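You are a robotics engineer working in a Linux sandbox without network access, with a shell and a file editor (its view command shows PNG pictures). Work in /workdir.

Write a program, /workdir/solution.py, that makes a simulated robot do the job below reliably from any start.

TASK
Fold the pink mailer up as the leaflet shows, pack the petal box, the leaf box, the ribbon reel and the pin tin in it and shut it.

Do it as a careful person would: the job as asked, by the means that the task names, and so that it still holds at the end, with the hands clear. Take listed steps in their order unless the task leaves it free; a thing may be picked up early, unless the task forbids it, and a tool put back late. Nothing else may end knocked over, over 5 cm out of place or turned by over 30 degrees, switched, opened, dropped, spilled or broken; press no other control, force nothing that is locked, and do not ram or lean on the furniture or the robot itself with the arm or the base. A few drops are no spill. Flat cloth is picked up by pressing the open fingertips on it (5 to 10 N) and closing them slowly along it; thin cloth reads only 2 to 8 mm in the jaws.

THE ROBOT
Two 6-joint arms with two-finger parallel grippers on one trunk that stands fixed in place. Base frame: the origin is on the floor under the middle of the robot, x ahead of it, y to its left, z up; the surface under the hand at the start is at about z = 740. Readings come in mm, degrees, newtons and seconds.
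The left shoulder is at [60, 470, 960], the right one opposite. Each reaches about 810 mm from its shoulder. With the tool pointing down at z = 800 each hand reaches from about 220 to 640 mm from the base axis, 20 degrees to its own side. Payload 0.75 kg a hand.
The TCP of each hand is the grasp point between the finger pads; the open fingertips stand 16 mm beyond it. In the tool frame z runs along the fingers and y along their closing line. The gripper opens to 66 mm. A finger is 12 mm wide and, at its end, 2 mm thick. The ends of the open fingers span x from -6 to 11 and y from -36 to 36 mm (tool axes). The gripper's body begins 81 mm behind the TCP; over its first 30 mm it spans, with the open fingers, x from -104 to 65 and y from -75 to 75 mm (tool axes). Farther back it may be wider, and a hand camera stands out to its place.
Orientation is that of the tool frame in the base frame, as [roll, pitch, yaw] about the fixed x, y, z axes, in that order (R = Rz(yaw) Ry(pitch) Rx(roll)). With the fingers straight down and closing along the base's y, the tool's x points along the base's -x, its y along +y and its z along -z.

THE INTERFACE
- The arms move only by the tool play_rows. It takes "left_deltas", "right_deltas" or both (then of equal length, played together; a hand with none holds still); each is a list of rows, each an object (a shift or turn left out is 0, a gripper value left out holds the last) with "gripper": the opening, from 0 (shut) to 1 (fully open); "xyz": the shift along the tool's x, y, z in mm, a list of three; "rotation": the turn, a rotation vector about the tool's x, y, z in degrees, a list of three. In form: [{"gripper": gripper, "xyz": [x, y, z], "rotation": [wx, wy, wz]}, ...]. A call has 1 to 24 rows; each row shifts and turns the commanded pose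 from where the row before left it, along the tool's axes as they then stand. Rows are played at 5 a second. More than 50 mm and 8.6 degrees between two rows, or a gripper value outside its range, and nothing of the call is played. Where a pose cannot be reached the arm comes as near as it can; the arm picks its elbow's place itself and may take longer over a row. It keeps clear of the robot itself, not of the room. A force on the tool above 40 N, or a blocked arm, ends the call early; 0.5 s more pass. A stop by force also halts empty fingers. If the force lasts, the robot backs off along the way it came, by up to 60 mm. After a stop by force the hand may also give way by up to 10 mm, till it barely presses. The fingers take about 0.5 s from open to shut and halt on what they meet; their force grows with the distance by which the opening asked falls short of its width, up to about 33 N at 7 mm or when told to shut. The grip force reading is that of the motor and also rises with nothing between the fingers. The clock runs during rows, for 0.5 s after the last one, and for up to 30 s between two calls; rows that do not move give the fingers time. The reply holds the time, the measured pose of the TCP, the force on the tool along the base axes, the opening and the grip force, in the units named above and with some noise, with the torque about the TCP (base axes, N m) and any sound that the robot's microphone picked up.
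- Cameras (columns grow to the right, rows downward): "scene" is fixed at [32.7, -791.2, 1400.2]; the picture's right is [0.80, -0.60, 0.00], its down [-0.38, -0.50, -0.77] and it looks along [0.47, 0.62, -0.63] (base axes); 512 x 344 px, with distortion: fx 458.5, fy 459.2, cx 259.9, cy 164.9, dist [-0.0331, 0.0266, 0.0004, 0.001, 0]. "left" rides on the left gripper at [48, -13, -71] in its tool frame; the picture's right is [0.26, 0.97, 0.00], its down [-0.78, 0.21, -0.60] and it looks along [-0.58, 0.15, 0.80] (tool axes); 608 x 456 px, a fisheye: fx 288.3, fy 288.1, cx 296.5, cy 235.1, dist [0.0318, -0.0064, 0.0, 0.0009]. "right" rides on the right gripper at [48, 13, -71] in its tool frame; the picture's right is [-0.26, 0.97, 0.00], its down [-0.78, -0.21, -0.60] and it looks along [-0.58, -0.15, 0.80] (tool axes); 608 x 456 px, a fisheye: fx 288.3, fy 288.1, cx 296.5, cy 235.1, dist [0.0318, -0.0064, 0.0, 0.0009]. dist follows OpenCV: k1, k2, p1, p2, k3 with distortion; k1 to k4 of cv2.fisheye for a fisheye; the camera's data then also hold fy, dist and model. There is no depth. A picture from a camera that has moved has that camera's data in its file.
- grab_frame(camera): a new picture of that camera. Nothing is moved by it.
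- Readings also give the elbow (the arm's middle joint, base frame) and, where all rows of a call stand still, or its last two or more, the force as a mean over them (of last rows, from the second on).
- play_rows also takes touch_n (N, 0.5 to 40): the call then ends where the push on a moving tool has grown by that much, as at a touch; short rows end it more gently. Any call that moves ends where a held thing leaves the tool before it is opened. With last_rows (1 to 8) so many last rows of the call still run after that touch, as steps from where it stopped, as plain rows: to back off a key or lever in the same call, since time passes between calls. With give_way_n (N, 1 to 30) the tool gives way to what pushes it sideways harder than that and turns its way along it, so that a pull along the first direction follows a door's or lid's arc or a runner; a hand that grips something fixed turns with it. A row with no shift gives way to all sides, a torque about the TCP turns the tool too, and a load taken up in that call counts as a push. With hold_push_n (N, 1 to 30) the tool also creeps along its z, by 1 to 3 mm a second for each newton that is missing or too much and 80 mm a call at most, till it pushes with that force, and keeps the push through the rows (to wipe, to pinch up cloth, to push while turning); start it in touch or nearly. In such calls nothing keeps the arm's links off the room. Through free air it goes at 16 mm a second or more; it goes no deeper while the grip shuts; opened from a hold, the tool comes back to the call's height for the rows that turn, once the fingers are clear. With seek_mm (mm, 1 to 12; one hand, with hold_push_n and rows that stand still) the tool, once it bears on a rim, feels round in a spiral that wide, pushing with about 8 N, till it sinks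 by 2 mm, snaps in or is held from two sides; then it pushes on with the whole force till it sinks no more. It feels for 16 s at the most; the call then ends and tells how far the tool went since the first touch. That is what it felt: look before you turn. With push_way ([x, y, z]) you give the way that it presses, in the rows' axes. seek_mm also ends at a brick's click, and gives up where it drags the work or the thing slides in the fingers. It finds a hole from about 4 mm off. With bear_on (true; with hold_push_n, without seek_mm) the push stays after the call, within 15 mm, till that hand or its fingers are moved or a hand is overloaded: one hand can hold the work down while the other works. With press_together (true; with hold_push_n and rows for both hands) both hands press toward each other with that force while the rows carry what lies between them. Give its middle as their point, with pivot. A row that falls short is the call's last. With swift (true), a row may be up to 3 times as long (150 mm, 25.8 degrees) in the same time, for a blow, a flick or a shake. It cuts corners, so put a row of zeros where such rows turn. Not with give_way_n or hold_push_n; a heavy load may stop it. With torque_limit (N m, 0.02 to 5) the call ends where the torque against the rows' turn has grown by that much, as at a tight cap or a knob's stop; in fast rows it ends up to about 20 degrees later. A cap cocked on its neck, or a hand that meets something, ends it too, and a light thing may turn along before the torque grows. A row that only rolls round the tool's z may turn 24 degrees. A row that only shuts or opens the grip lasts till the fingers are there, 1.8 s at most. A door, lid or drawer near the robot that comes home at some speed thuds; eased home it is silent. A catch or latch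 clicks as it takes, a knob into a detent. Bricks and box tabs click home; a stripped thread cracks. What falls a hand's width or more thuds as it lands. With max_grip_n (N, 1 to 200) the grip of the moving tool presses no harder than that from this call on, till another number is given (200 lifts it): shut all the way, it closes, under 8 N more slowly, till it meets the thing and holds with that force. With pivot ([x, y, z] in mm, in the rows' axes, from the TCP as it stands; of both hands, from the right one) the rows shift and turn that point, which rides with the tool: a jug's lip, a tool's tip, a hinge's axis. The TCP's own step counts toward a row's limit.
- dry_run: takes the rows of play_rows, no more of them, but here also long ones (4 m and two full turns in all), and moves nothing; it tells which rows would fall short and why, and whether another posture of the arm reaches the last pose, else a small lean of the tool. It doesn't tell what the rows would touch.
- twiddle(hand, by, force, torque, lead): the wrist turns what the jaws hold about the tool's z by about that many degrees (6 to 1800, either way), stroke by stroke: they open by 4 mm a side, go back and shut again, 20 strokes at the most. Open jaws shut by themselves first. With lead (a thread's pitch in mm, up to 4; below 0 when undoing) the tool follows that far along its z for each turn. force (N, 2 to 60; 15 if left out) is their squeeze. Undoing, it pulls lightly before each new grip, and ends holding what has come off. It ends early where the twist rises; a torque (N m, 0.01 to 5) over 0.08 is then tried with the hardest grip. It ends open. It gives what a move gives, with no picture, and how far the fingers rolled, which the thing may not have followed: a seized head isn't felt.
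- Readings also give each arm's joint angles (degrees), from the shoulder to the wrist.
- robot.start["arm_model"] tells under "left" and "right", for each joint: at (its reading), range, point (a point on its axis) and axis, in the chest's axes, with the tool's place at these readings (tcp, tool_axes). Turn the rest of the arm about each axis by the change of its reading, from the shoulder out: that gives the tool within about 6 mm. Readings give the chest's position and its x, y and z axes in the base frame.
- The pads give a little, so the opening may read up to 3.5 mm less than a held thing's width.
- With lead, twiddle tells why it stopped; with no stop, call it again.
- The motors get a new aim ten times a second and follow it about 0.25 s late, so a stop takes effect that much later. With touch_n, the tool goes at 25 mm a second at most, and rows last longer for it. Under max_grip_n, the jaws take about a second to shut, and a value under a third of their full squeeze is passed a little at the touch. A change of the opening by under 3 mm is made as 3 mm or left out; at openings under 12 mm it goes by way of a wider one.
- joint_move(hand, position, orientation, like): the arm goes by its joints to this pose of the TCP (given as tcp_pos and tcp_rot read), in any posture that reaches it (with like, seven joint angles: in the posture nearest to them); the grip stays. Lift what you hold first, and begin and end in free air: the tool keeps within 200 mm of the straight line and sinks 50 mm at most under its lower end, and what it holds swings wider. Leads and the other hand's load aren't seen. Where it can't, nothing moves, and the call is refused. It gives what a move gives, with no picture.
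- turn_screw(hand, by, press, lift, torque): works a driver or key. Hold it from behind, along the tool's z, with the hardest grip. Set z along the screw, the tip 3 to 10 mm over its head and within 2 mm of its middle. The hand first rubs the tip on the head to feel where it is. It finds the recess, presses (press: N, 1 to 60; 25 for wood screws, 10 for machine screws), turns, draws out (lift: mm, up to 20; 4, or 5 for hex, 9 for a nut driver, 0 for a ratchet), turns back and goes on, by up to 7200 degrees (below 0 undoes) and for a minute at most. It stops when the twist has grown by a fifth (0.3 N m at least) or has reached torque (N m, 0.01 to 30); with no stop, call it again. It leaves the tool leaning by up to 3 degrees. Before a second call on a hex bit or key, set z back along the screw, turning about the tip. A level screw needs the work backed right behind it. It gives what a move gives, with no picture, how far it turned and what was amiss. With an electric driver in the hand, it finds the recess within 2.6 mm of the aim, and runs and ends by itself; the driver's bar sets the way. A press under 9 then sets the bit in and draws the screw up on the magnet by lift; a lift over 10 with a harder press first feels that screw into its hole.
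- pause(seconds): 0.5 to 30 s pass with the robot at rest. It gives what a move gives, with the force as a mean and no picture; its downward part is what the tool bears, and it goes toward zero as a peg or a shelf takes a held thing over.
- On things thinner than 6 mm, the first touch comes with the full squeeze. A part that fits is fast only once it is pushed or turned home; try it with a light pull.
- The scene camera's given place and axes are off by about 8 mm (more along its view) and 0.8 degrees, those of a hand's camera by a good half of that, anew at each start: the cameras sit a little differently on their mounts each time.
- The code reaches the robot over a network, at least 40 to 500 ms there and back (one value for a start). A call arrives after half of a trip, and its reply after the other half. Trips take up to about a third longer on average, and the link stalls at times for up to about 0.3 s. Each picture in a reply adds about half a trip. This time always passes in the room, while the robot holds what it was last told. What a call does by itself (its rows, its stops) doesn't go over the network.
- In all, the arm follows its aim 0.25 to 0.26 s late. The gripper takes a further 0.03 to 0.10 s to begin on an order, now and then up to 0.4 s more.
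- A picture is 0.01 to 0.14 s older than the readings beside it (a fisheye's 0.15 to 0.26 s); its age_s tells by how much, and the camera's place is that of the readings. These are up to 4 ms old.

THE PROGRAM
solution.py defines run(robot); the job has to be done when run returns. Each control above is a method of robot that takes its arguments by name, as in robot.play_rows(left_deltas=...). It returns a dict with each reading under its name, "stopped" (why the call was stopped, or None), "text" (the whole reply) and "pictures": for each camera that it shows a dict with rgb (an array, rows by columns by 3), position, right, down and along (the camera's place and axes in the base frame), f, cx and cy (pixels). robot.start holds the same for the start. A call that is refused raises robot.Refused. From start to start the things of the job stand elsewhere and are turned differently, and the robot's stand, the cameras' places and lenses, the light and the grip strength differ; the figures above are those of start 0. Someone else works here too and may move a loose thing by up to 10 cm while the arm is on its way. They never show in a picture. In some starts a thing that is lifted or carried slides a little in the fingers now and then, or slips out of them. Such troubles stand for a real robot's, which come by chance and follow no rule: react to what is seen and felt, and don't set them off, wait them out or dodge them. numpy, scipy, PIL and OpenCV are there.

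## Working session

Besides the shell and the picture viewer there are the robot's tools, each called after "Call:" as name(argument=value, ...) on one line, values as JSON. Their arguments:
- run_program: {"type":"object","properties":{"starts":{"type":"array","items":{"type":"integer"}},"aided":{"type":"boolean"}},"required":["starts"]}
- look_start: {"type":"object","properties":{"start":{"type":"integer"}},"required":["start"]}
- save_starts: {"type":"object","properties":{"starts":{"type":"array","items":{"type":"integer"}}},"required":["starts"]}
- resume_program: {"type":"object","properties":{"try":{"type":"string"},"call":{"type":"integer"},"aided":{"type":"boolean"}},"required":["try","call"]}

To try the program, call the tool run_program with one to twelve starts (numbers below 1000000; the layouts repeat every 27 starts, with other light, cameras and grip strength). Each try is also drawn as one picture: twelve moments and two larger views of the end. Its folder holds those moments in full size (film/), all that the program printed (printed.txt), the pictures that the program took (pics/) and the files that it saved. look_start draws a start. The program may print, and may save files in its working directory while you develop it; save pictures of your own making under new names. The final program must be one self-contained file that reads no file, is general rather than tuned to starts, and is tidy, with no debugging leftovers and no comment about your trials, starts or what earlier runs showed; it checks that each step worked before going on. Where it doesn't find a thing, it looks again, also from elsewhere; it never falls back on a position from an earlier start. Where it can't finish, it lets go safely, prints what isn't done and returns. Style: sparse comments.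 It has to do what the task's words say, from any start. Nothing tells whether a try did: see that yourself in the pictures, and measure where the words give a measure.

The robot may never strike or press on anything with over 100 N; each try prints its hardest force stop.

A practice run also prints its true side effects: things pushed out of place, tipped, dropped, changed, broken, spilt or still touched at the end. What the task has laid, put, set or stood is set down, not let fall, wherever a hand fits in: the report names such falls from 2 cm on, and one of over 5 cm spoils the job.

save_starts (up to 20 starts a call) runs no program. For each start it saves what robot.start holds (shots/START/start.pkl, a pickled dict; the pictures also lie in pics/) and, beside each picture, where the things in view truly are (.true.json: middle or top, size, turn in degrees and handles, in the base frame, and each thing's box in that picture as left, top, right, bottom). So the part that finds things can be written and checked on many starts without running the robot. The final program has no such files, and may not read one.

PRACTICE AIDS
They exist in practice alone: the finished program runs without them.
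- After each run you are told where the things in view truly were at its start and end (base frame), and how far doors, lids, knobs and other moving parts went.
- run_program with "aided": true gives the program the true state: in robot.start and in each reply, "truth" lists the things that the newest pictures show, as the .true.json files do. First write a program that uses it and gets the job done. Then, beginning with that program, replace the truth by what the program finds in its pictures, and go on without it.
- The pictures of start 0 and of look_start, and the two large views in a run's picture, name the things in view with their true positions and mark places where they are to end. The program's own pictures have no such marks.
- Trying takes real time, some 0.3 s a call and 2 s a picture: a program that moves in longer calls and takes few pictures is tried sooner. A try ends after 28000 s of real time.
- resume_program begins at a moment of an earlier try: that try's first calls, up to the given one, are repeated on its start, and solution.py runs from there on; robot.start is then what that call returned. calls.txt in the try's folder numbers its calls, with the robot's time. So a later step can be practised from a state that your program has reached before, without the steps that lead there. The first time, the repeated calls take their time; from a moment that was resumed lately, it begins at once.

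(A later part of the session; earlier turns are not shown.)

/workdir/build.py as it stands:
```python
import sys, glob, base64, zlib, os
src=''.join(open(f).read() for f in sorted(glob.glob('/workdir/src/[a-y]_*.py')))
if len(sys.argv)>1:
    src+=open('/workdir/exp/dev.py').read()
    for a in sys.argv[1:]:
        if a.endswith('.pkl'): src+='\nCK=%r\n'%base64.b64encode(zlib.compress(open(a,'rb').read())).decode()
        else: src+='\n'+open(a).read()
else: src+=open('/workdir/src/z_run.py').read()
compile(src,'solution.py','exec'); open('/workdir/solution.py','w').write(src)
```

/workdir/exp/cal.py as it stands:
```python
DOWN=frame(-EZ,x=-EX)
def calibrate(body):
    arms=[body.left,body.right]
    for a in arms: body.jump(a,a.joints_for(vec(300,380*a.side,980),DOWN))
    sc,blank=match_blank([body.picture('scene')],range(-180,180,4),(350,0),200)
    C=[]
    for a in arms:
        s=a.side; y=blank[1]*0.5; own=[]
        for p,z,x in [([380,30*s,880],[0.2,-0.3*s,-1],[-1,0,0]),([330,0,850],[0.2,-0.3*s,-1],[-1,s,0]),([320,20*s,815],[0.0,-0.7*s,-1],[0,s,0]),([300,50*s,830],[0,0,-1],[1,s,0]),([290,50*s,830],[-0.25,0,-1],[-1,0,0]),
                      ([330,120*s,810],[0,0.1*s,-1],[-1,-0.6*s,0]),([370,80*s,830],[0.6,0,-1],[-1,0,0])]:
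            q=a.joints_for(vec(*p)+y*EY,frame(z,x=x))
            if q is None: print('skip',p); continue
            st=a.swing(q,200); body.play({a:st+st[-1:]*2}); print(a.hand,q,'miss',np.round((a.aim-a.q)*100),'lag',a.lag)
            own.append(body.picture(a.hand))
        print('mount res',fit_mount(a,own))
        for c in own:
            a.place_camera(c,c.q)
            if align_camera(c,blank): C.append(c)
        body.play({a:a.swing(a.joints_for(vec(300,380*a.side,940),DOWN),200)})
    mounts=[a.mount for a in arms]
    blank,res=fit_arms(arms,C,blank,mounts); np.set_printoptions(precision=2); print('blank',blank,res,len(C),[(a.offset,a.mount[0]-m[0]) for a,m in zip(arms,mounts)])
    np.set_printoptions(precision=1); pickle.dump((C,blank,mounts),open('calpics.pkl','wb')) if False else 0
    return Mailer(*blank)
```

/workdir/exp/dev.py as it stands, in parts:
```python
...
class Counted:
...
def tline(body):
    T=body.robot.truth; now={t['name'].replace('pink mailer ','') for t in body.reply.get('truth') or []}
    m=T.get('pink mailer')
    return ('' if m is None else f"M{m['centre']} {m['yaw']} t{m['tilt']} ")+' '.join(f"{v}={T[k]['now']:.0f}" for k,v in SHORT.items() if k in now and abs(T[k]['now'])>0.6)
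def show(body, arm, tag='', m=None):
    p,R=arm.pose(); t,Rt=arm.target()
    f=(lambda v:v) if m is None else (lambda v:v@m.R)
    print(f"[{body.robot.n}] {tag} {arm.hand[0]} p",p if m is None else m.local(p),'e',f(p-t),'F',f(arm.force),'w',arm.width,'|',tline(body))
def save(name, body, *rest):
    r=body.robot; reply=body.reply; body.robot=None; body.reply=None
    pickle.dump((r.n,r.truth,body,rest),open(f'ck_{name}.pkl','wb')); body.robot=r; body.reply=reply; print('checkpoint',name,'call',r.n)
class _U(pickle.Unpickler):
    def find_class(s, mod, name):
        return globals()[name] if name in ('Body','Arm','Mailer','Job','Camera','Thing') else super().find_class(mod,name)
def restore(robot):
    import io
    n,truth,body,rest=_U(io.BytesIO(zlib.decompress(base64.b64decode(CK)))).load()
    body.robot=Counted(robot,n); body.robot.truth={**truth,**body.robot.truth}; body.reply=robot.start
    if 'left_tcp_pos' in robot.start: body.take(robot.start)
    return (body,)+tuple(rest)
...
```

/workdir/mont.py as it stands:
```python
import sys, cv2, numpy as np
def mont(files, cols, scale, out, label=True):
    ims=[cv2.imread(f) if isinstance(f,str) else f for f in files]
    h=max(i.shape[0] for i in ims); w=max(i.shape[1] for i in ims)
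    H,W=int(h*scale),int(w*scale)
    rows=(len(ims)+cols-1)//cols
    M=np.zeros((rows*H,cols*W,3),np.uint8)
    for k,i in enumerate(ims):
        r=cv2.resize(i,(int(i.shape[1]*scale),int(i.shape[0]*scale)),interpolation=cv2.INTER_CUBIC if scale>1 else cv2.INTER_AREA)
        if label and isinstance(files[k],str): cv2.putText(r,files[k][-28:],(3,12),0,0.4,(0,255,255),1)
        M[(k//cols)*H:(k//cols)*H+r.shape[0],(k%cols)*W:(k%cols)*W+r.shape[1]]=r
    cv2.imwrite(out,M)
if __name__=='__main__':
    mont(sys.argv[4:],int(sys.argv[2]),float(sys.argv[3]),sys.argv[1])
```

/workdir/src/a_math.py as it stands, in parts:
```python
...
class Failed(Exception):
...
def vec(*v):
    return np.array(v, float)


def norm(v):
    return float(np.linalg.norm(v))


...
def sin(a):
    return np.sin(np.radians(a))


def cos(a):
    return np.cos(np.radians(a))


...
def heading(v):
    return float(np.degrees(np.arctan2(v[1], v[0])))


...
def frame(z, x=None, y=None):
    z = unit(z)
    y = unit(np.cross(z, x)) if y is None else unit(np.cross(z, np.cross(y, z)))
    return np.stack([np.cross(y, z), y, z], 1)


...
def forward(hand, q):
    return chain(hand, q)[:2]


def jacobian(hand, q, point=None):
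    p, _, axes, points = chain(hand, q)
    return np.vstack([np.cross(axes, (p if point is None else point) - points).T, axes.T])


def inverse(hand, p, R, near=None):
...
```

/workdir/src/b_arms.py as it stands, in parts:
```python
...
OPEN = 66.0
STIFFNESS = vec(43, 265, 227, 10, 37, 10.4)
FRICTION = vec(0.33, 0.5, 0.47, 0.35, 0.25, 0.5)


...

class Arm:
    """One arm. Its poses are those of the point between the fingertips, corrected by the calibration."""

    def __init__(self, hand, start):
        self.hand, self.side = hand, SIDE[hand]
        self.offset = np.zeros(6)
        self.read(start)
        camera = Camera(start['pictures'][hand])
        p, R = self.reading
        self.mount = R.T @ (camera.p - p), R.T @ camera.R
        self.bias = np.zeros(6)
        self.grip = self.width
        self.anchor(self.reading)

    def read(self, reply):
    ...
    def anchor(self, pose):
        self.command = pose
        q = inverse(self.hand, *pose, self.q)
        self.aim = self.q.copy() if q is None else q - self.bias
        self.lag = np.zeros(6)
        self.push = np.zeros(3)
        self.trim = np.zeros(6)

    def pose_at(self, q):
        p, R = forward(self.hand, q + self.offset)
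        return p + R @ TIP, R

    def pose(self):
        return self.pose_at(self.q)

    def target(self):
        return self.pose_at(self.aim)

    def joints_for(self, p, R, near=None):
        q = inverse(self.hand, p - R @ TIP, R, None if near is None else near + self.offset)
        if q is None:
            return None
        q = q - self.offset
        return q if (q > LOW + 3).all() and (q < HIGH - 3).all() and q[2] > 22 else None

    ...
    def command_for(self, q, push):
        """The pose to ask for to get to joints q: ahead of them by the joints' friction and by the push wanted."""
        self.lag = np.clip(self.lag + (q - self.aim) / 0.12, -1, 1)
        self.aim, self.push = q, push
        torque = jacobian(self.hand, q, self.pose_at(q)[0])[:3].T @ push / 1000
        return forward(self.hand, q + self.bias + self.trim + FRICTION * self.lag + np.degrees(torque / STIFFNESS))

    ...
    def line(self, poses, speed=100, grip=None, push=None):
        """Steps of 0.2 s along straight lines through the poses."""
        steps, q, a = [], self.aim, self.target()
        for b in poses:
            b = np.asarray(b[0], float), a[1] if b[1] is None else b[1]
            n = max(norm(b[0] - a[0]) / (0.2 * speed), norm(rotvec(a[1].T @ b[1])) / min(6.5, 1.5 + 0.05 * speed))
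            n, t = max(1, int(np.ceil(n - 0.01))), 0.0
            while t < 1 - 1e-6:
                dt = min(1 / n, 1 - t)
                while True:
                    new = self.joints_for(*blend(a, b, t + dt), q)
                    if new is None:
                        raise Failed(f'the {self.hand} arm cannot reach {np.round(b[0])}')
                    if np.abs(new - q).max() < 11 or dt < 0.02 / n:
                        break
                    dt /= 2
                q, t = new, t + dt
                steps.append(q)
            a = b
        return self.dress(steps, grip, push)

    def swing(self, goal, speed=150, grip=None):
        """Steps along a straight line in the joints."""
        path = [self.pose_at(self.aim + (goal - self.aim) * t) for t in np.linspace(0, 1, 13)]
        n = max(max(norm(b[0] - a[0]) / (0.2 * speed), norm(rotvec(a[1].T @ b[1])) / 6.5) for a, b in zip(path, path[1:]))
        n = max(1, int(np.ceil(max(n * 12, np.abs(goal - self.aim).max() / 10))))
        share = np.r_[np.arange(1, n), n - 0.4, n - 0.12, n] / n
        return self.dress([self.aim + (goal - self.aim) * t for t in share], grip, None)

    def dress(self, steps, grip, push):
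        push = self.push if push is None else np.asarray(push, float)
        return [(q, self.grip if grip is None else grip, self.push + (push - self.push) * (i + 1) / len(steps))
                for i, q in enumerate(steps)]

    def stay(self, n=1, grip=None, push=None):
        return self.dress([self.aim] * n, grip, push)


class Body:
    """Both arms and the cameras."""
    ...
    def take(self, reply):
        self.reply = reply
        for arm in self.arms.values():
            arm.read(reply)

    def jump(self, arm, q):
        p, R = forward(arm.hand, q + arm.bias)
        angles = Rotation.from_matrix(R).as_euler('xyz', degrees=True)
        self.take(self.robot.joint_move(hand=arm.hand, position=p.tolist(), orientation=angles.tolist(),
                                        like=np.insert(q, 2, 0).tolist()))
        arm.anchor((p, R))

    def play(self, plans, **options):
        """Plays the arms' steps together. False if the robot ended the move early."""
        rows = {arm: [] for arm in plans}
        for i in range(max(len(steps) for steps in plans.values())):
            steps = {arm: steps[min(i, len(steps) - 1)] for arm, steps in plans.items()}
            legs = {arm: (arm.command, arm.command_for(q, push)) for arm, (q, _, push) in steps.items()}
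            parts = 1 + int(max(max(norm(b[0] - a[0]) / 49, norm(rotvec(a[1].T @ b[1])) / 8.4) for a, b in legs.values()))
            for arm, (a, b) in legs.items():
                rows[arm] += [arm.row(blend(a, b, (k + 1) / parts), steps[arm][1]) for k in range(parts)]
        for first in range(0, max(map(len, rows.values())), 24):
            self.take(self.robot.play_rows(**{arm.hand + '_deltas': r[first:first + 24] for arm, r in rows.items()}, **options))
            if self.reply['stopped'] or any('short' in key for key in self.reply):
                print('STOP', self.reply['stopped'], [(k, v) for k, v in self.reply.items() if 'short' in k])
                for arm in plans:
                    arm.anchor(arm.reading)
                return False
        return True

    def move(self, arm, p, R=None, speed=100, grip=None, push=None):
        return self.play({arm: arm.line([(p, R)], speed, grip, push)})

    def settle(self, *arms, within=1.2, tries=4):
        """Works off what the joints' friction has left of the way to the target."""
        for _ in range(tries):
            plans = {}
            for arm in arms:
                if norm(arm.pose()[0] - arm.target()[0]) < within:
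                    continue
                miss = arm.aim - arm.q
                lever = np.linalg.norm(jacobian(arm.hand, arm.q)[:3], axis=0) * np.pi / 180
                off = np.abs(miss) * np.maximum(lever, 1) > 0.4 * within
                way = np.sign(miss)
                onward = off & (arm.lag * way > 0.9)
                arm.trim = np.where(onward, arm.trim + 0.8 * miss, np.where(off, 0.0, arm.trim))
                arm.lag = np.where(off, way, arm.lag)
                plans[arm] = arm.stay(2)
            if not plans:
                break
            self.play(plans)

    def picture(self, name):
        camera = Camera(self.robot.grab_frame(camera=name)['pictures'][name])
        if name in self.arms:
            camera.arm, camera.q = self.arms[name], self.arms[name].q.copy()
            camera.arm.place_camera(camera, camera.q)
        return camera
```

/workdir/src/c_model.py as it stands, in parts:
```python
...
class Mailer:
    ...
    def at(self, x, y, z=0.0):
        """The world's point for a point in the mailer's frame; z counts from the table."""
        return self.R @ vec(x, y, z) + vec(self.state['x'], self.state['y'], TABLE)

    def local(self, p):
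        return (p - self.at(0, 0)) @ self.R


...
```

View /workdir/v/a.png

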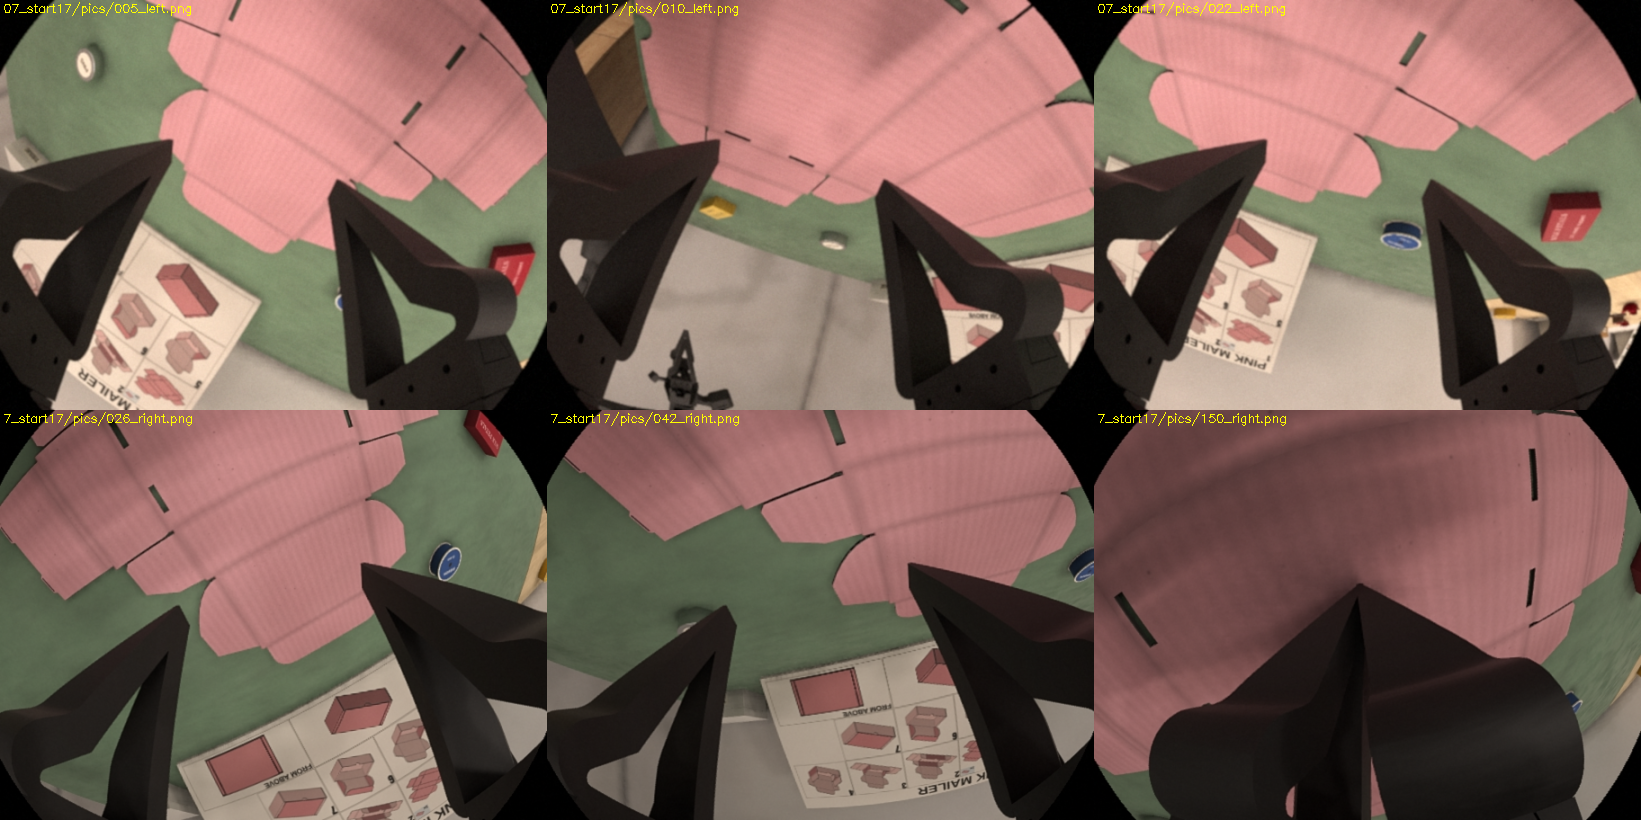

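View /workdir/runs/007_start17/film.png

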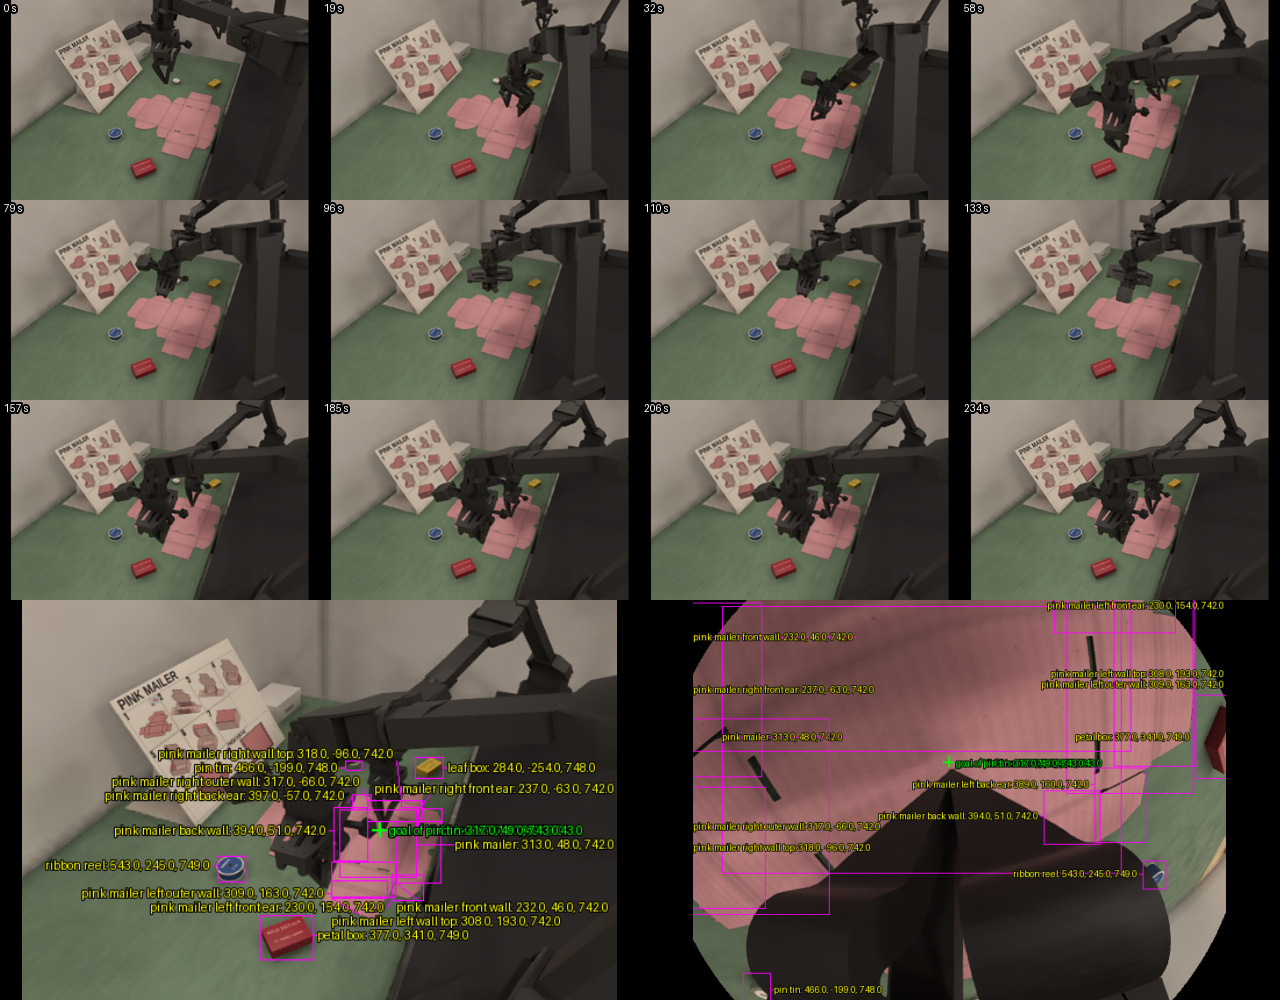

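```bash
cd /workdir; python3 - <<'E'
s=open('src/b_arms.py').read()
s=s.replace('''STIFFNESS = vec(43, 265, 227, 10, 37, 10.4)
FRICTION = vec(0.33, 0.5, 0.47, 0.35, 0.25, 0.5)
''','''STIFFNESS = vec(60, 265, 227, 10, 37, 10.4)
''')
s=s.replace('''class Arm:
''','''class Droop:
    """Learns how far each joint rests from its command: a constant, gravity, friction and a local remainder."""

    def __init__(self):
        self.x = np.array([[0] * 6, [0, 0.6, 0.4, 0, 0, 0], [0.3, 0.47, 0.33, 0.2, 0.05, 0.2], [0] * 6], float).T
        self.P = np.array([np.diag(vec(0.15, a, 0.15, 0.12) ** 2) for a in (0.01, 0.2, 0.25, 1, 0.6, 1)])

    @staticmethod
    def terms(hand, q, lag):
        p, R = forward(hand, q)
        lever = -jacobian(hand, q, p + R @ vec(-20, 0, -110))[2] / 300
        return np.stack([np.ones(6), lever, -lag, np.ones(6)], 1)

    def forget(self, turn):
        keep = np.exp(-np.abs(turn).max() / 10)
        self.x[:, 3] *= keep
        self.P[:, 3] *= keep
        self.P[:, :, 3] *= keep
        self.P[:, 3, 3] += (1 - keep ** 2) * 0.12 ** 2

    def learn(self, terms, miss, valid):
        for j in np.flatnonzero(valid & (np.abs(miss) < 1.5)):
            self.P[j, 3, 3] += 0.05 ** 2
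            gain = self.P[j] @ terms[j] / (terms[j] @ self.P[j] @ terms[j] + 0.05 ** 2)
            self.x[j] += gain * miss[j]
            self.P[j] -= np.outer(gain, terms[j] @ self.P[j])


class Arm:
''')
s=s.replace('''        self.bias = np.zeros(6)
        self.grip = self.width
''','''        self.droop = Droop()
        self.grip = self.width
''')
s=s.replace('''        q = inverse(self.hand, *pose, self.q)
        self.aim = self.q.copy() if q is None else q - self.bias
        self.lag = np.zeros(6)
        self.push = np.zeros(3)
        self.trim = np.zeros(6)
''','''        self.aim = self.q.copy()
        self.lag = np.zeros(6)
        self.push = np.zeros(3)

    def sag(self, q):
        return (Droop.terms(self.hand, q, self.lag) * self.droop.x).sum(1)

    def learn(self, before):
        miss = self.q - self.aim
        dragged = ((self.q - before) * self.lag > 0.06) | (miss * self.lag < 0)
        self.droop.learn(Droop.terms(self.hand, self.aim, self.lag), miss, dragged & (np.abs(self.lag) > 0.95))
''')
s=s.replace('''        self.aim, self.push = q, push
''','''        self.droop.forget(q - self.aim)
        self.aim, self.push = q, push
''')
s=s.replace("q + self.bias + self.trim + FRICTION * self.lag + np.degrees","q - self.sag(q) + np.degrees")
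s=s.replace('''            a = b
        return self.dress(steps, grip, push)
''','''            a = b
        last = ([self.aim] + steps)[-2]
        if np.abs(q - last).max() > 0.5:
            steps[-1:] = [last + (q - last) * t for t in (0.6, 0.88, 1)]
        return self.dress(steps, grip, push)
''')
s=s.replace("p, R = forward(arm.hand, q + arm.bias)","p, R = forward(arm.hand, q)")
s=s.replace('''    def play(self, plans, **options):
        """Plays the arms' steps together. False if the robot ended the move early."""
        rows = {arm: [] for arm in plans}
        for i in range(max(len(steps) for steps in plans.values())):
''','''    def play(self, plans, rest=0, free=False, **options):
        """Plays the arms' steps together. False if the robot ended the move early."""
        rows, before = {arm: [] for arm in plans}, {arm: arm.q for arm in plans}
        for i in range(max(len(steps) for steps in plans.values()) + rest):
''')
s=s.replace('''                return False
        return True

    def move(self, arm, p, R=None, speed=100, grip=None, push=None):
        return self.play({arm: arm.line([(p, R)], speed, grip, push)})
''','''                return False
        for arm in plans if free else ():
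            arm.learn(before[arm])
        return True

    def move(self, arm, p, R=None, speed=100, grip=None, push=None, **options):
        return self.play({arm: arm.line([(p, R)], speed, grip, push)}, **options)
''')
s=s.replace('''                way = np.sign(miss)
                onward = off & (arm.lag * way > 0.9)
                arm.trim = np.where(onward, arm.trim + 0.8 * miss, np.where(off, 0.0, arm.trim))
                arm.lag = np.where(off, way, arm.lag)
                plans[arm] = arm.stay(2)
            if not plans:
                break
            self.play(plans)
''','''                arm.lag = np.where(off, np.sign(miss), arm.lag)
                plans[arm] = arm.stay(1)
            if not plans:
                break
            self.play(plans, free=True)
''')
open('src/b_arms.py','w').write(s)
s=open('exp/cal.py').read()
s=s.replace('''st=a.swing(q,200); body.play({a:st+st[-1:]*2}); print(a.hand,q,'miss',np.round((a.aim-a.q)*100),'lag',a.lag)''','''body.play({a:a.swing(q,200)},rest=1,free=True)''')
s=s.replace("body.play({a:a.swing(a.joints_for(vec(300,380*a.side,940),DOWN),200)})","body.play({a:a.swing(a.joints_for(vec(300,380*a.side,940),DOWN),200)},free=True)")
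open('exp/cal.py','w').write(s)
s=open('exp/dev.py').read()
s=s.replace("('Body','Arm','Mailer','Job','Camera','Thing')","('Body','Arm','Mailer','Job','Camera','Thing','Droop')")
open('exp/dev.py','w').write(s)
E
cat > exp/e4.py <<'E'
def run(robot):
    body=Body(Counted(robot)); m=calibrate(body); L,R=body.left,body.right
    np.set_printoptions(precision=2); print(L.droop.x.T,R.droop.x.T,sep='\n'); np.set_printoptions(precision=1)
    body.play({a:a.stay(1) for a in (L,R)})
    save('cal',body,m)
    D=frame([0.0,0.3,-1],x=[-1,0,0]); p=m.at(0,0,30)
    body.play({R:R.swing(R.joints_for(p+[0,0,60],D),grip=0)},free=True)
    for d in ([0,0,0],[10,0,0],[0,0,0],[0,10,0],[0,0,0],[0,0,10],[0,0,0],[3,0,0],[3,3,0],[3,3,-3],[40,-40,0],[-30,-60,0],[0,0,-15]):
        body.move(R,p+d,D,speed=40,free=True); e0=R.pose()[0]-R.target()[0]; n=body.robot.n; body.settle(R,within=0.9); print(d,e0,body.robot.n-n,R.pose()[0]-R.target()[0])
    np.set_printoptions(precision=2); print(R.droop.x.T)
E
python3 build.py exp/cal.py exp/e4.py
```

```text
(no output)
```

Call:
run_program(starts=[17], aided=true)

```text
start 17: the program ran to its end; ended at 119 s after 73 calls; force stops 0; side effects: none; picture: runs/008_start17/film.png
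truly, at the start (base frame, mm): pink mailer middle [313.0, 48.0, 741.0], turned -88.0 degrees; petal box middle [377.0, 341.0, 749.0], turned -130.0 degrees; pink mailer inside top [317.0, 48.0, 743.0], turned -88.0 degrees; leaf box middle [284.0, -254.0, 748.0], turned -111.0 degrees; ribbon reel middle [543.0, 245.0, 749.0], turned -92.0 degrees; pin tin middle [466.0, -199.0, 748.0], turned -123.0 degrees; pink mailer left inner wall middle [307.0, 222.0, 741.0], turned to 0.0 degrees (shut 90.0, open 0.0); pink mailer left wall top middle [308.0, 193.0, 741.0], turned to 0.0 degrees (shut 90.0, open 0.0); pink mailer left outer wall middle [309.0, 163.0, 741.0], turned to -0.0 degrees (shut 90.0, open 0.0); pink mailer left back ear middle [389.0, 160.0, 741.0], turned to 0.0 degrees (shut 90.0, open 0.0); pink mailer right wall top middle [318.0, -96.0, 741.0], turned to 0.0 degrees (shut 90.0, open 0.0); pink mailer right inner wall middle [319.0, -126.0, 741.0], turned to 0.0 degrees (shut 90.0, open 0.0); pink mailer right front ear middle [237.0, -63.0, 741.0], turned to -0.0 degrees (shut 90.0, open 0.0); pink mailer right outer wall middle [317.0, -67.0, 741.0], turned to -0.0 degrees (shut 90.0, open 0.0); pink mailer left front ear middle [230.0, 154.0, 741.0], turned to -0.0 degrees (shut 90.0, open 0.0); pink mailer left lid wing middle [471.0, 150.0, 741.0], turned to 0.0 degrees (shut 90.0, open 0.0)
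truly, at the end (base frame, mm): pink mailer middle [313.0, 48.0, 741.0], turned -88.0 degrees; petal box middle [377.0, 341.0, 749.0], turned -130.0 degrees; pink mailer inside top [317.0, 48.0, 743.0], turned -88.0 degrees; leaf box middle [284.0, -254.0, 748.0], turned -111.0 degrees; ribbon reel middle [543.0, 245.0, 749.0], turned -92.0 degrees; pin tin middle [466.0, -199.0, 748.0], turned -123.0 degrees; pink mailer back wall middle [394.0, 51.0, 741.0], turned to -0.0 degrees (shut 90.0, open 0.0); pink mailer front wall middle [232.0, 46.0, 741.0], turned to 0.0 degrees (shut 90.0, open 0.0); pink mailer right outer wall middle [317.0, -67.0, 741.0], turned to -0.0 degrees (shut 90.0, open 0.0); pink mailer left outer wall middle [309.0, 163.0, 741.0], turned to -0.0 degrees (shut 90.0, open 0.0); pink mailer right back ear middle [396.0, -58.0, 741.0], turned to 0.0 degrees (shut 90.0, open 0.0); pink mailer right front ear middle [237.0, -63.0, 741.0], turned to -0.0 degrees (shut 90.0, open 0.0); pink mailer left back ear middle [389.0, 160.0, 741.0], turned to 0.0 degrees (shut 90.0, open 0.0); pink mailer right wall top middle [318.0, -96.0, 741.0], turned to 0.0 degrees (shut 90.0, open 0.0); pink mailer left front ear middle [230.0, 154.0, 741.0], turned to -0.0 degrees (shut 90.0, open 0.0); pink mailer left wall top middle [308.0, 193.0, 741.0], turned to 0.0 degrees (shut 90.0, open 0.0)
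truly, parts that move: pink mailer left inner wall turns from 90 (shut) to 0 (open) degrees: 0 at the start, 0 to 0 on the way, 0 at the end; pink mailer left wall top turns from 90 (shut) to 0 (open) degrees: 0 at the start, 0 to 0 on the way, 0 at the end; pink mailer left outer wall turns from 90 (shut) to 0 (open) degrees: -0 at the start, -0 to -0 on the way, -0 at the end; pink mailer left back ear turns from 90 (shut) to 0 (open) degrees: 0 at the start, 0 to 0 on the way, 0 at the end; pink mailer right wall top turns from 90 (shut) to 0 (open) degrees: 0 at the start, 0 to 0 on the way, 0 at the end; pink mailer right inner wall turns from 90 (shut) to 0 (open) degrees: 0 at the start, 0 to 0 on the way, 0 at the end; pink mailer right front ear turns from 90 (shut) to 0 (open) degrees: -0 at the start, -0 to -0 on the way, -0 at the end; pink mailer right outer wall turns from 90 (shut) to 0 (open) degrees: -0 at the start, -0 to -0 on the way, -0 at the end
mount res 0.12235278062010305
mount res 0.07200419986452927
blank [315.2   48.13 -88.57] 0.281766942719082 14 [(array([-0.46, -0.53,  0.94,  1.72, -2.16,  9.05]), array([ 0.27, -0.07,  0.7 ])), (array([-1.47, -0.08, -0.42,  3.15,  1.48,  2.6 ]), array([ 0.17,  0.03, -0.06]))]
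[[ 0.   -0.08 -0.01  0.    0.07  0.01]
 [ 0.    0.69  0.48  2.    0.4  -0.31]
 [ 0.32  0.51  0.28  0.15  0.07  0.34]
 [ 0.06 -0.29  0.09 -0.01 -0.12  0.09]]
[[ 0.11 -0.02 -0.13 -0.04  0.12  0.16]
 [ 0.    0.76  0.49  1.06 -0.35  0.07]
 [ 0.36  0.68  0.31  0.1   0.06  0.12]
 [ 0.29 -0.18  0.12 -0.07 -0.28  0.49]]
checkpoint cal call 36
[0, 0, 0] [-0.7  0.7  1.4] 3 [0.7 0.3 0.3]
[10, 0, 0] [ 0.3  0.2 -1.8] 4 [-0.8 -0.7  0.4]
[0, 0, 0] [ 0.4  0.9 -0. ] 1 [ 0.2  0.7 -0.4]
[0, 10, 0] [-1.6 -0.7 -0.3] 3 [ 0.  -0.6 -0.4]
[0, 0, 0] [-0.6 -1.  -0.4] 1 [-0.1 -0.6  0.2]
[0, 0, 10] [ 1.8 -0.5  1.5] 4 [0.1 1.2 1. ]
[0, 0, 0] [-1.  -0.8 -0.6] 1 [-0.6 -0.6  0.3]
[3, 0, 0] [ 0.3 -0.1 -0. ] 0 [ 0.3 -0.1 -0. ]
[3, 3, 0] [ 2.5 -1.2  1.4] 1 [ 0.7 -0.3  0.3]
[3, 3, -3] [-0.5 -0.  -0.7] 0 [-0.5 -0.  -0.7]
[40, -40, 0] [ 1.8 -0.1 -0.7] 2 [-0.1 -0.6  0.3]
[-30, -60, 0] [-0.2  0.3 -0.1] 0 [-0.2  0.3 -0.1]
[0, 0, -15] [-1.2 -1.2 -0.7] 3 [-0.7 -0.3  0.3]
[[ 0.1  -0.1  -0.1  -0.06  0.13  0.13]
 [ 0.    0.83  0.48  1.19 -0.37  0.01]
 [ 0.35  0.81  0.36  0.06  0.12  0.16]
 [-0.06  0.12  0.06  0.2  -0.08 -0.17]]
```

```bash
cd /workdir; cat > exp/lib.py <<'E'
def tool(m,z,y=None,x=None):
    return m.R@frame(z,x=x,y=y)
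def go(body,a,p,R,grip=None,up=70,speed=180):
    q=a.joints_for(p+[0,0,up],R,None)
    if q is None: raise Failed('no reach %s'%p)
    body.play({a:a.swing(q,speed,grip)},free=True)
def rise(body,a,dz=80,grip=None):
    p,R=a.pose(); body.play({a:a.line([(a.target()[0],None)],push=[0,0,0])+[]}); body.move(a,a.target()[0]+[0,0,dz],grip=grip)
def hold(body,m,a,x,y,R,f=12):
    go(body,a,m.at(x,y,30),R,0); body.move(a,m.at(x,y,12),free=True); body.settle(a,within=2)
    body.move(a,m.at(x,y,3),speed=30); body.play({a:a.stay(3,push=[0,0,-f])}); show(body,a,'hold',m)
E
cat > exp/e5.py <<'E'
def run(robot):
    body,m=restore(robot); L,R=body.left,body.right
    body.picture('scene')
    hold(body,m,L,-40,0,tool(m,[0.55,0,-1],x=[0,-1,0]))
    t=40; w=30
    T=tool(m,[-sin(t),0,-cos(t)],x=[0,-1,0]); low=T[:,1]*(-1 if T[2,1]>0 else 1)*w/2
    P=lambda x,z: m.at(x,0,z)-low
    go(body,R,P(210,20),T,w); print(R.q)
    body.move(R,P(210,8),free=True); body.settle(R); show(body,R,'above',m)
    body.move(R,P(210,1.5),speed=20,push=[0,0,-2]); print(m.local(R.pose()[0]+low)); show(body,R,'down',m)
    body.move(R,P(199,1.5),speed=20); print(m.local(R.pose()[0]+low)); show(body,R,'at',m)
    body.move(R,P(190,1.5),speed=20); print(m.local(R.pose()[0]+low)); show(body,R,'push',m)
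    body.picture('right'); 
    for th,r in ((2,100),(5,100),(10,100),(20,98),(35,95),(50,95),(70,95),(90,95),(110,95),(120,95),(110,95),(100,95),(90,95),(75,95),(60,95),(45,105)):
        body.move(R,P(88.3+r*cos(th),1.5+r*sin(th)),speed=40,push=[0,0,0]); l=m.local(R.pose()[0]+low)-[88.3,0,1.5]
        print(th,'th %.0f r %.0f'%(heading(l[[0,2]]),norm(l[[0,2]])),end=' '); show(body,R,'',m)
        if th in (20,120): body.picture('right')
    for s in (2,10): body.take(body.robot.pause(seconds=s)); show(body,R,'pause',m)
E
python3 build.py exp/lib.py exp/e5.py runs/008_start17/ck_cal.pkl
```

```text
(no output)
```

Call:
resume_program(try="runs/008_start17", call=36, aided=true)

```text
start 17: the program ran to its end; ended at 135 s after 37 calls; force stops 0; side effects: kit box is still touched; picture: runs/009_start17/film.png
truly, at the start (base frame, mm): pink mailer middle [313.0, 48.0, 741.0], turned -88.0 degrees; petal box middle [377.0, 341.0, 749.0], turned -130.0 degrees; pink mailer inside top [317.0, 48.0, 743.0], turned -88.0 degrees; leaf box middle [284.0, -254.0, 748.0], turned -111.0 degrees; ribbon reel middle [543.0, 245.0, 749.0], turned -92.0 degrees; pin tin middle [466.0, -199.0, 748.0], turned -123.0 degrees; pink mailer left inner wall middle [307.0, 222.0, 741.0], turned to 0.0 degrees (shut 90.0, open 0.0); pink mailer left wall top middle [308.0, 193.0, 741.0], turned to 0.0 degrees (shut 90.0, open 0.0); pink mailer left outer wall middle [309.0, 163.0, 741.0], turned to -0.0 degrees (shut 90.0, open 0.0); pink mailer left back ear middle [389.0, 160.0, 741.0], turned to 0.0 degrees (shut 90.0, open 0.0); pink mailer right wall top middle [318.0, -96.0, 741.0], turned to 0.0 degrees (shut 90.0, open 0.0); pink mailer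 right inner wall middle [319.0, -126.0, 741.0], turned to 0.0 degrees (shut 90.0, open 0.0); pink mailer right front ear middle [237.0, -63.0, 741.0], turned to -0.0 degrees (shut 90.0, open 0.0); pink mailer right outer wall middle [317.0, -67.0, 741.0], turned to -0.0 degrees (shut 90.0, open 0.0); pink mailer left front ear middle [230.0, 154.0, 741.0], turned to -0.0 degrees (shut 90.0, open 0.0); pink mailer left lid wing middle [471.0, 150.0, 741.0], turned to 0.0 degrees (shut 90.0, open 0.0)
truly, at the end (base frame, mm): pink mailer middle [314.0, 48.0, 741.0], turned -88.0 degrees; petal box middle [377.0, 341.0, 749.0], turned -130.0 degrees; pink mailer inside top [318.0, 48.0, 743.0], turned -88.0 degrees; leaf box middle [284.0, -254.0, 748.0], turned -111.0 degrees; ribbon reel middle [543.0, 245.0, 749.0], turned -92.0 degrees; pin tin middle [466.0, -199.0, 748.0], turned -123.0 degrees; pink mailer left outer wall middle [310.0, 163.0, 742.0], turned to 0.0 degrees (shut 90.0, open 0.0); pink mailer back wall middle [395.0, 51.0, 741.0], turned to 0.0 degrees (shut 90.0, open 0.0); pink mailer right inner wall middle [320.0, -126.0, 743.0], turned to 1.2 degrees (shut 90.0, open 0.0); pink mailer left back ear middle [390.0, 159.0, 742.0], turned to 0.0 degrees (shut 90.0, open 0.0); pink mailer right wall top middle [319.0, -97.0, 742.0], turned to 1.1 degrees (shut 90.0, open 0.0); pink mailer left wall top middle [309.0, 193.0, 742.0], turned to -0.0 degrees (shut 90.0, open 0.0); pink mailer front wall middle [233.0, 45.0, 742.0], turned to 0.0 degrees (shut 90.0, open 0.0); pink mailer left front ear middle [230.0, 154.0, 742.0], turned to 0.0 degrees (shut 90.0, open 0.0); pink mailer right outer wall middle [318.0, -67.0, 742.0], turned to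 0.3 degrees (shut 90.0, open 0.0); pink mailer left inner wall middle [308.0, 222.0, 742.0], turned to -0.0 degrees (shut 90.0, open 0.0)
truly, parts that move: pink mailer left inner wall turns from 90 (shut) to 0 (open) degrees: 0 at the start, 0 to 0 on the way, -0 at the end; pink mailer left wall top turns from 90 (shut) to 0 (open) degrees: 0 at the start, 0 to 0 on the way, -0 at the end; pink mailer left outer wall turns from 90 (shut) to 0 (open) degrees: -0 at the start, -0 to -0 on the way, 0 at the end; pink mailer left back ear turns from 90 (shut) to 0 (open) degrees: 0 at the start, 0 to 0 on the way, 0 at the end; pink mailer right wall top turns from 90 (shut) to 0 (open) degrees: 0 at the start, 0 to 1.2 on the way, 1.1 at the end; pink mailer right inner wall turns from 90 (shut) to 0 (open) degrees: 0 at the start, 0 to 1.2 on the way, 1.2 at the end; pink mailer right front ear turns from 90 (shut) to 0 (open) degrees: -0 at the start, -0 to -0 on the way, -0 at the end; pink mailer right outer wall turns from 90 (shut) to 0 (open) degrees: -0 at the start, -0 to 1.3 on the way, 0.3 at the end
3.9 -7.8 17.2] w 29.5 | M[314.0, 48.0, 741.0] -88.0 t0 
[199.4   9.9   2.3]
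[52] push r p [187.9   9.9  12. ] e [9.4 9.9 0.8] F [11.5 -4.1 12. ] w 30.1 | M[314.0, 48.0, 741.0] -88.0 t0 
2 th 0 r 110 [54]  r p [187.3  10.5  12. ] e [10.6 10.5 -2.6] F [ 9.   1.8 -0.9] w 30.9 | M[314.0, 48.0, 741.0] -88.0 t0 
5 th 3 r 110 [55]  r p [187.   10.4  16.7] e [10.6 10.4 -3.2] F [ 6.4  5.4 -5.6] w 30.9 | M[314.0, 48.0, 741.0] -88.0 t0 Ro=1 Rt=1 Ri=1
10 th 10 r 100 [56]  r p [175.3  -0.3  29.3] e [ 0.  -0.3  0.7] F [-0.2  0.3 -4.3] w 30.0 | M[314.0, 48.0, 741.0] -88.0 t0 Rt=1 Ri=1
20 th 20 r 99 [57]  r p [169.2  -0.3  45.4] e [ 0.3 -0.3  0.7] F [ 0.3  0.5 -3.7] w 30.0 | M[314.0, 48.0, 741.0] -88.0 t0 Rt=1 Ri=1
35 th 34 r 95 [59]  r p [155.7   0.1  64.9] e [ 1.1  0.1 -0.7] F [ 0.6  0.6 -3.7] w 30.0 | M[314.0, 48.0, 741.0] -88.0 t0 Rt=1 Ri=1
50 th 49 r 95 [60]  r p [139.1   1.2  83.3] e [ 1.2  1.2 -0.7] F [-0.1  0.3 -3.9] w 30.0 | M[314.0, 48.0, 741.0] -88.0 t0 Rt=1 Ri=1
70 th 70 r 96 [61]  r p [109.4   1.6 101.8] e [0.1 1.6 1.4] F [ 4.8 -3.1  1.8] w 30.0 | M[314.0, 48.0, 741.0] -88.0 t0 Rt=1 Ri=1
90 th 90 r 96 [62]  r p [ 77.    0.2 107.4] e [0.2 0.2 1.3] F [ 4.3 -3.9  0.5] w 30.0 | M[314.0, 48.0, 741.0] -88.0 t0 Rt=1
110 th 110 r 95 [63]  r p [ 44.3   0.4 100.9] e [-0.   0.4  0.5] F [ 5.7 -3.4  1.9] w 30.0 | M[314.0, 48.0, 741.0] -88.0 t0 Rt=1
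120 th 119 r 94 [64]  r p [30.7 -0.3 93.6] e [ 1.4 -0.3  0.2] F [ 4.3 -3.   2.4] w 30.0 | M[314.0, 48.0, 741.0] -88.0 t0 Rt=1
110 th 110 r 94 [66]  r p [44.   0.4 99.2] e [-0.3  0.4 -1.2] F [-6.4  3.8 -3.1] w 30.0 | M[314.0, 48.0, 741.0] -88.0 t0 Rt=1
100 th 101 r 96 [67]  r p [ 59.1   1.1 105.5] e [-1.2  1.1  0.8] F [-5.9  4.  -3.1] w 30.0 | M[314.0, 48.0, 741.0] -88.0 t0 Rt=1
90 th 90 r 95 [68]  r p [ 76.2   1.3 106.1] e [-0.6  1.3 -0. ] F [-6.2  3.6 -2.6] w 30.0 | M[314.0, 48.0, 741.0] -88.0 t0 Rt=1
75 th 75 r 95 [69]  r p [101.6   1.4 102.5] e [ 0.2  1.4 -0.4] F [-5.2  3.3 -3. ] w 30.0 | M[314.0, 48.0, 741.0] -88.0 t0 Rt=1 Ri=1
60 th 61 r 95 [70]  r p [123.6   1.2  93.9] e [-0.8  1.2  0.5] F [-4.9  4.4 -3.2] w 30.0 | M[314.0, 48.0, 741.0] -88.0 t0 Rt=1 Ri=1
45 th 45 r 105 [71]  r p [150.6   1.4  86.1] e [-0.5  1.4  0.7] F [-3.7  3.4 -2.8] w 30.0 | M[314.0, 48.0, 741.0] -88.0 t0 Rt=1 Ri=1
[72] pause r p [151.3   1.4  86.1] e [0.2 1.4 0.7] F [-3.4  2.1 -3.3] w 30.0 | M[314.0, 48.0, 741.0] -88.0 t0 Rt=1 Ri=1
[73] pause r p [152.    1.5  86.6] e [0.9 1.5 1.2] F [-2.2  0.6 -2.2] w 30.0 | M[314.0, 48.0, 741.0] -88.0 t0 Rt=1 Ri=1
```

```bash
cd /workdir; head -12 runs/009_start17/printed.txt; ls runs/009_start17/pics; python3 mont.py v/a.png 3 1 runs/009_start17/pics/0[3-9]*_right.png
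```

```text
[43] hold l p [-39.3   2.4   4.4] e [0.7 2.4 1.4] F [ 1.2 -1.  17.2] w 0.0 | M[314.0, 48.0, 741.0] -88.0 t0 
[ 36.   14.5 126.8  64.   34.  -25.4]
[49] above r p [197.6  -0.1  18. ] e [-0.9 -0.1  0.4] F [-1.8  1.5 -4.5] w 30.0 | M[314.0, 48.0, 741.0] -88.0 t0 
[210.8   0.3   2.2]
[50] down r p [199.3   0.3  11.9] e [0.8 0.3 0.7] F [ 2.9 -3.   9.1] w 29.8 | M[314.0, 48.0, 741.0] -88.0 t0 
[206.7   4.5   2.1]
[51] at r p [195.2   4.5  11.8] e [7.7 4.5 0.6] F [13.9 -7.8 17.2] w 29.5 | M[314.0, 48.0, 741.0] -88.0 t0 
[199.4   9.9   2.3]
[52] push r p [187.9   9.9  12. ] e [9.4 9.9 0.8] F [11.5 -4.1 12. ] w 30.1 | M[314.0, 48.0, 741.0] -88.0 t0 
2 th 0 r 110 [54]  r p [187.3  10.5  12. ] e [10.6 10.5 -2.6] F [ 9.   1.8 -0.9] w 30.9 | M[314.0, 48.0, 741.0] -88.0 t0 
5 th 3 r 110 [55]  r p [187.   10.4  16.7] e [10.6 10.4 -3.2] F [ 6.4  5.4 -5.6] w 30.9 | M[314.0, 48.0, 741.0] -88.0 t0 Ro=1 Rt=1 Ri=1
10 th 10 r 100 [56]  r p [175.3  -0.3  29.3] e [ 0.  -0.3  0.7] F [-0.2  0.3 -4.3] w 30.0 | M[314.0, 48.0, 741.0] -88.0 t0 Rt=1 Ri=1
047_scene.json
047_scene.png
066_right.json
066_right.png
072_right.json
072_right.png
081_right.json
081_right.png
```

View /workdir/v/a.png

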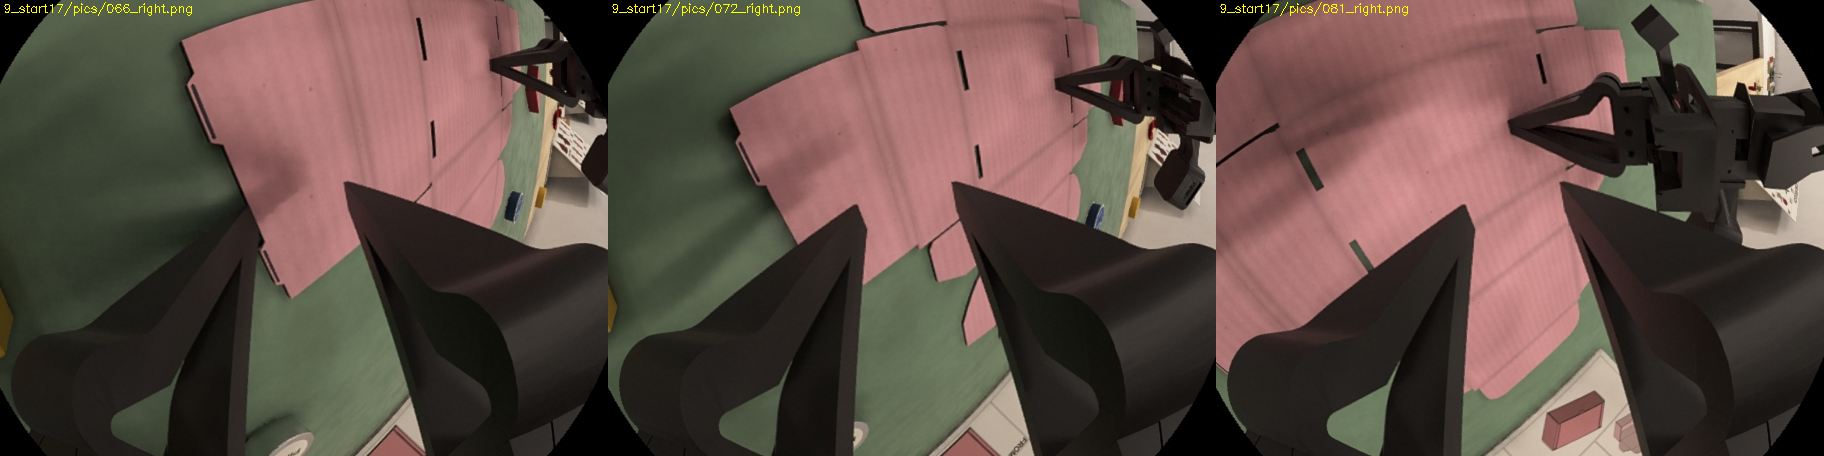

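```bash
cd /workdir; sed -i 's/{T\[k\]\[.now.\]:.0f}/{T[k]["now"]:.1f}/; s/f"{v}={T\[k\]\["now"\]:.1f}"/"%s=%.1f"%(v,T[k]["now"])/' exp/dev.py; grep -n "now" exp/dev.py | head; cat > exp/e5.py <<'E'
def run(robot):
    body,m=restore(robot); L,R=body.left,body.right
    body.picture('scene')
    hold(body,m,L,-40,0,tool(m,[0.55,0,-1],x=[0,-1,0]),15)
    t=18; w=30
    T=tool(m,[-sin(t),0,-cos(t)],x=[0,-1,0]); low=T[:,1]*(-1 if T[2,1]>0 else 1)*w/2
    P=lambda x,z: m.at(x,0,z)-low
    def sh(tag):
        l=m.local(R.pose()[0]+low); h=l-[88.3,0,1.5]; print(tag,l,'th %.1f r %.1f'%(heading(h[[0,2]]),norm(h[[0,2]])),'F',R.force@m.R,R.width,tline(body)[28:])
    go(body,R,P(204,20),T,w); print(R.q)
    body.move(R,P(204,6),free=True); body.settle(R); sh('above')
    body.move(R,P(204,0),speed=20); sh('down')
    body.move(R,P(199,0.7),speed=20,push=m.R@[-6,0,0]); sh('push')
    for th in (1.5,3,4.5,6,8,10,13,16,20,25,30):
        r=111
        body.move(R,P(88.3+r*cos(th),0.7+r*sin(th)),speed=30,push=m.R@[-6*cos(th),0,-6*sin(th)+1]); sh(th)
        if th in (6,30): body.picture('right')
    body.move(R,P(220,30),push=[0,0,0]); sh('off')
    for s in (2,10): body.take(body.robot.pause(seconds=s)); sh('pause')
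E
python3 build.py exp/lib.py exp/e5.py runs/008_start17/ck_cal.pkl
```

```text
23:    T=body.robot.truth; now={t['name'].replace('pink mailer ','') for t in body.reply.get('truth') or []}
25:    return ('' if m is None else f"M{m['centre']} {m['yaw']} t{m['tilt']} ")+' '.join("%s=%.1f"%(v,T[k]["now"]) for k,v in SHORT.items() if k in now and abs(T[k]['now'])>0.6)
```

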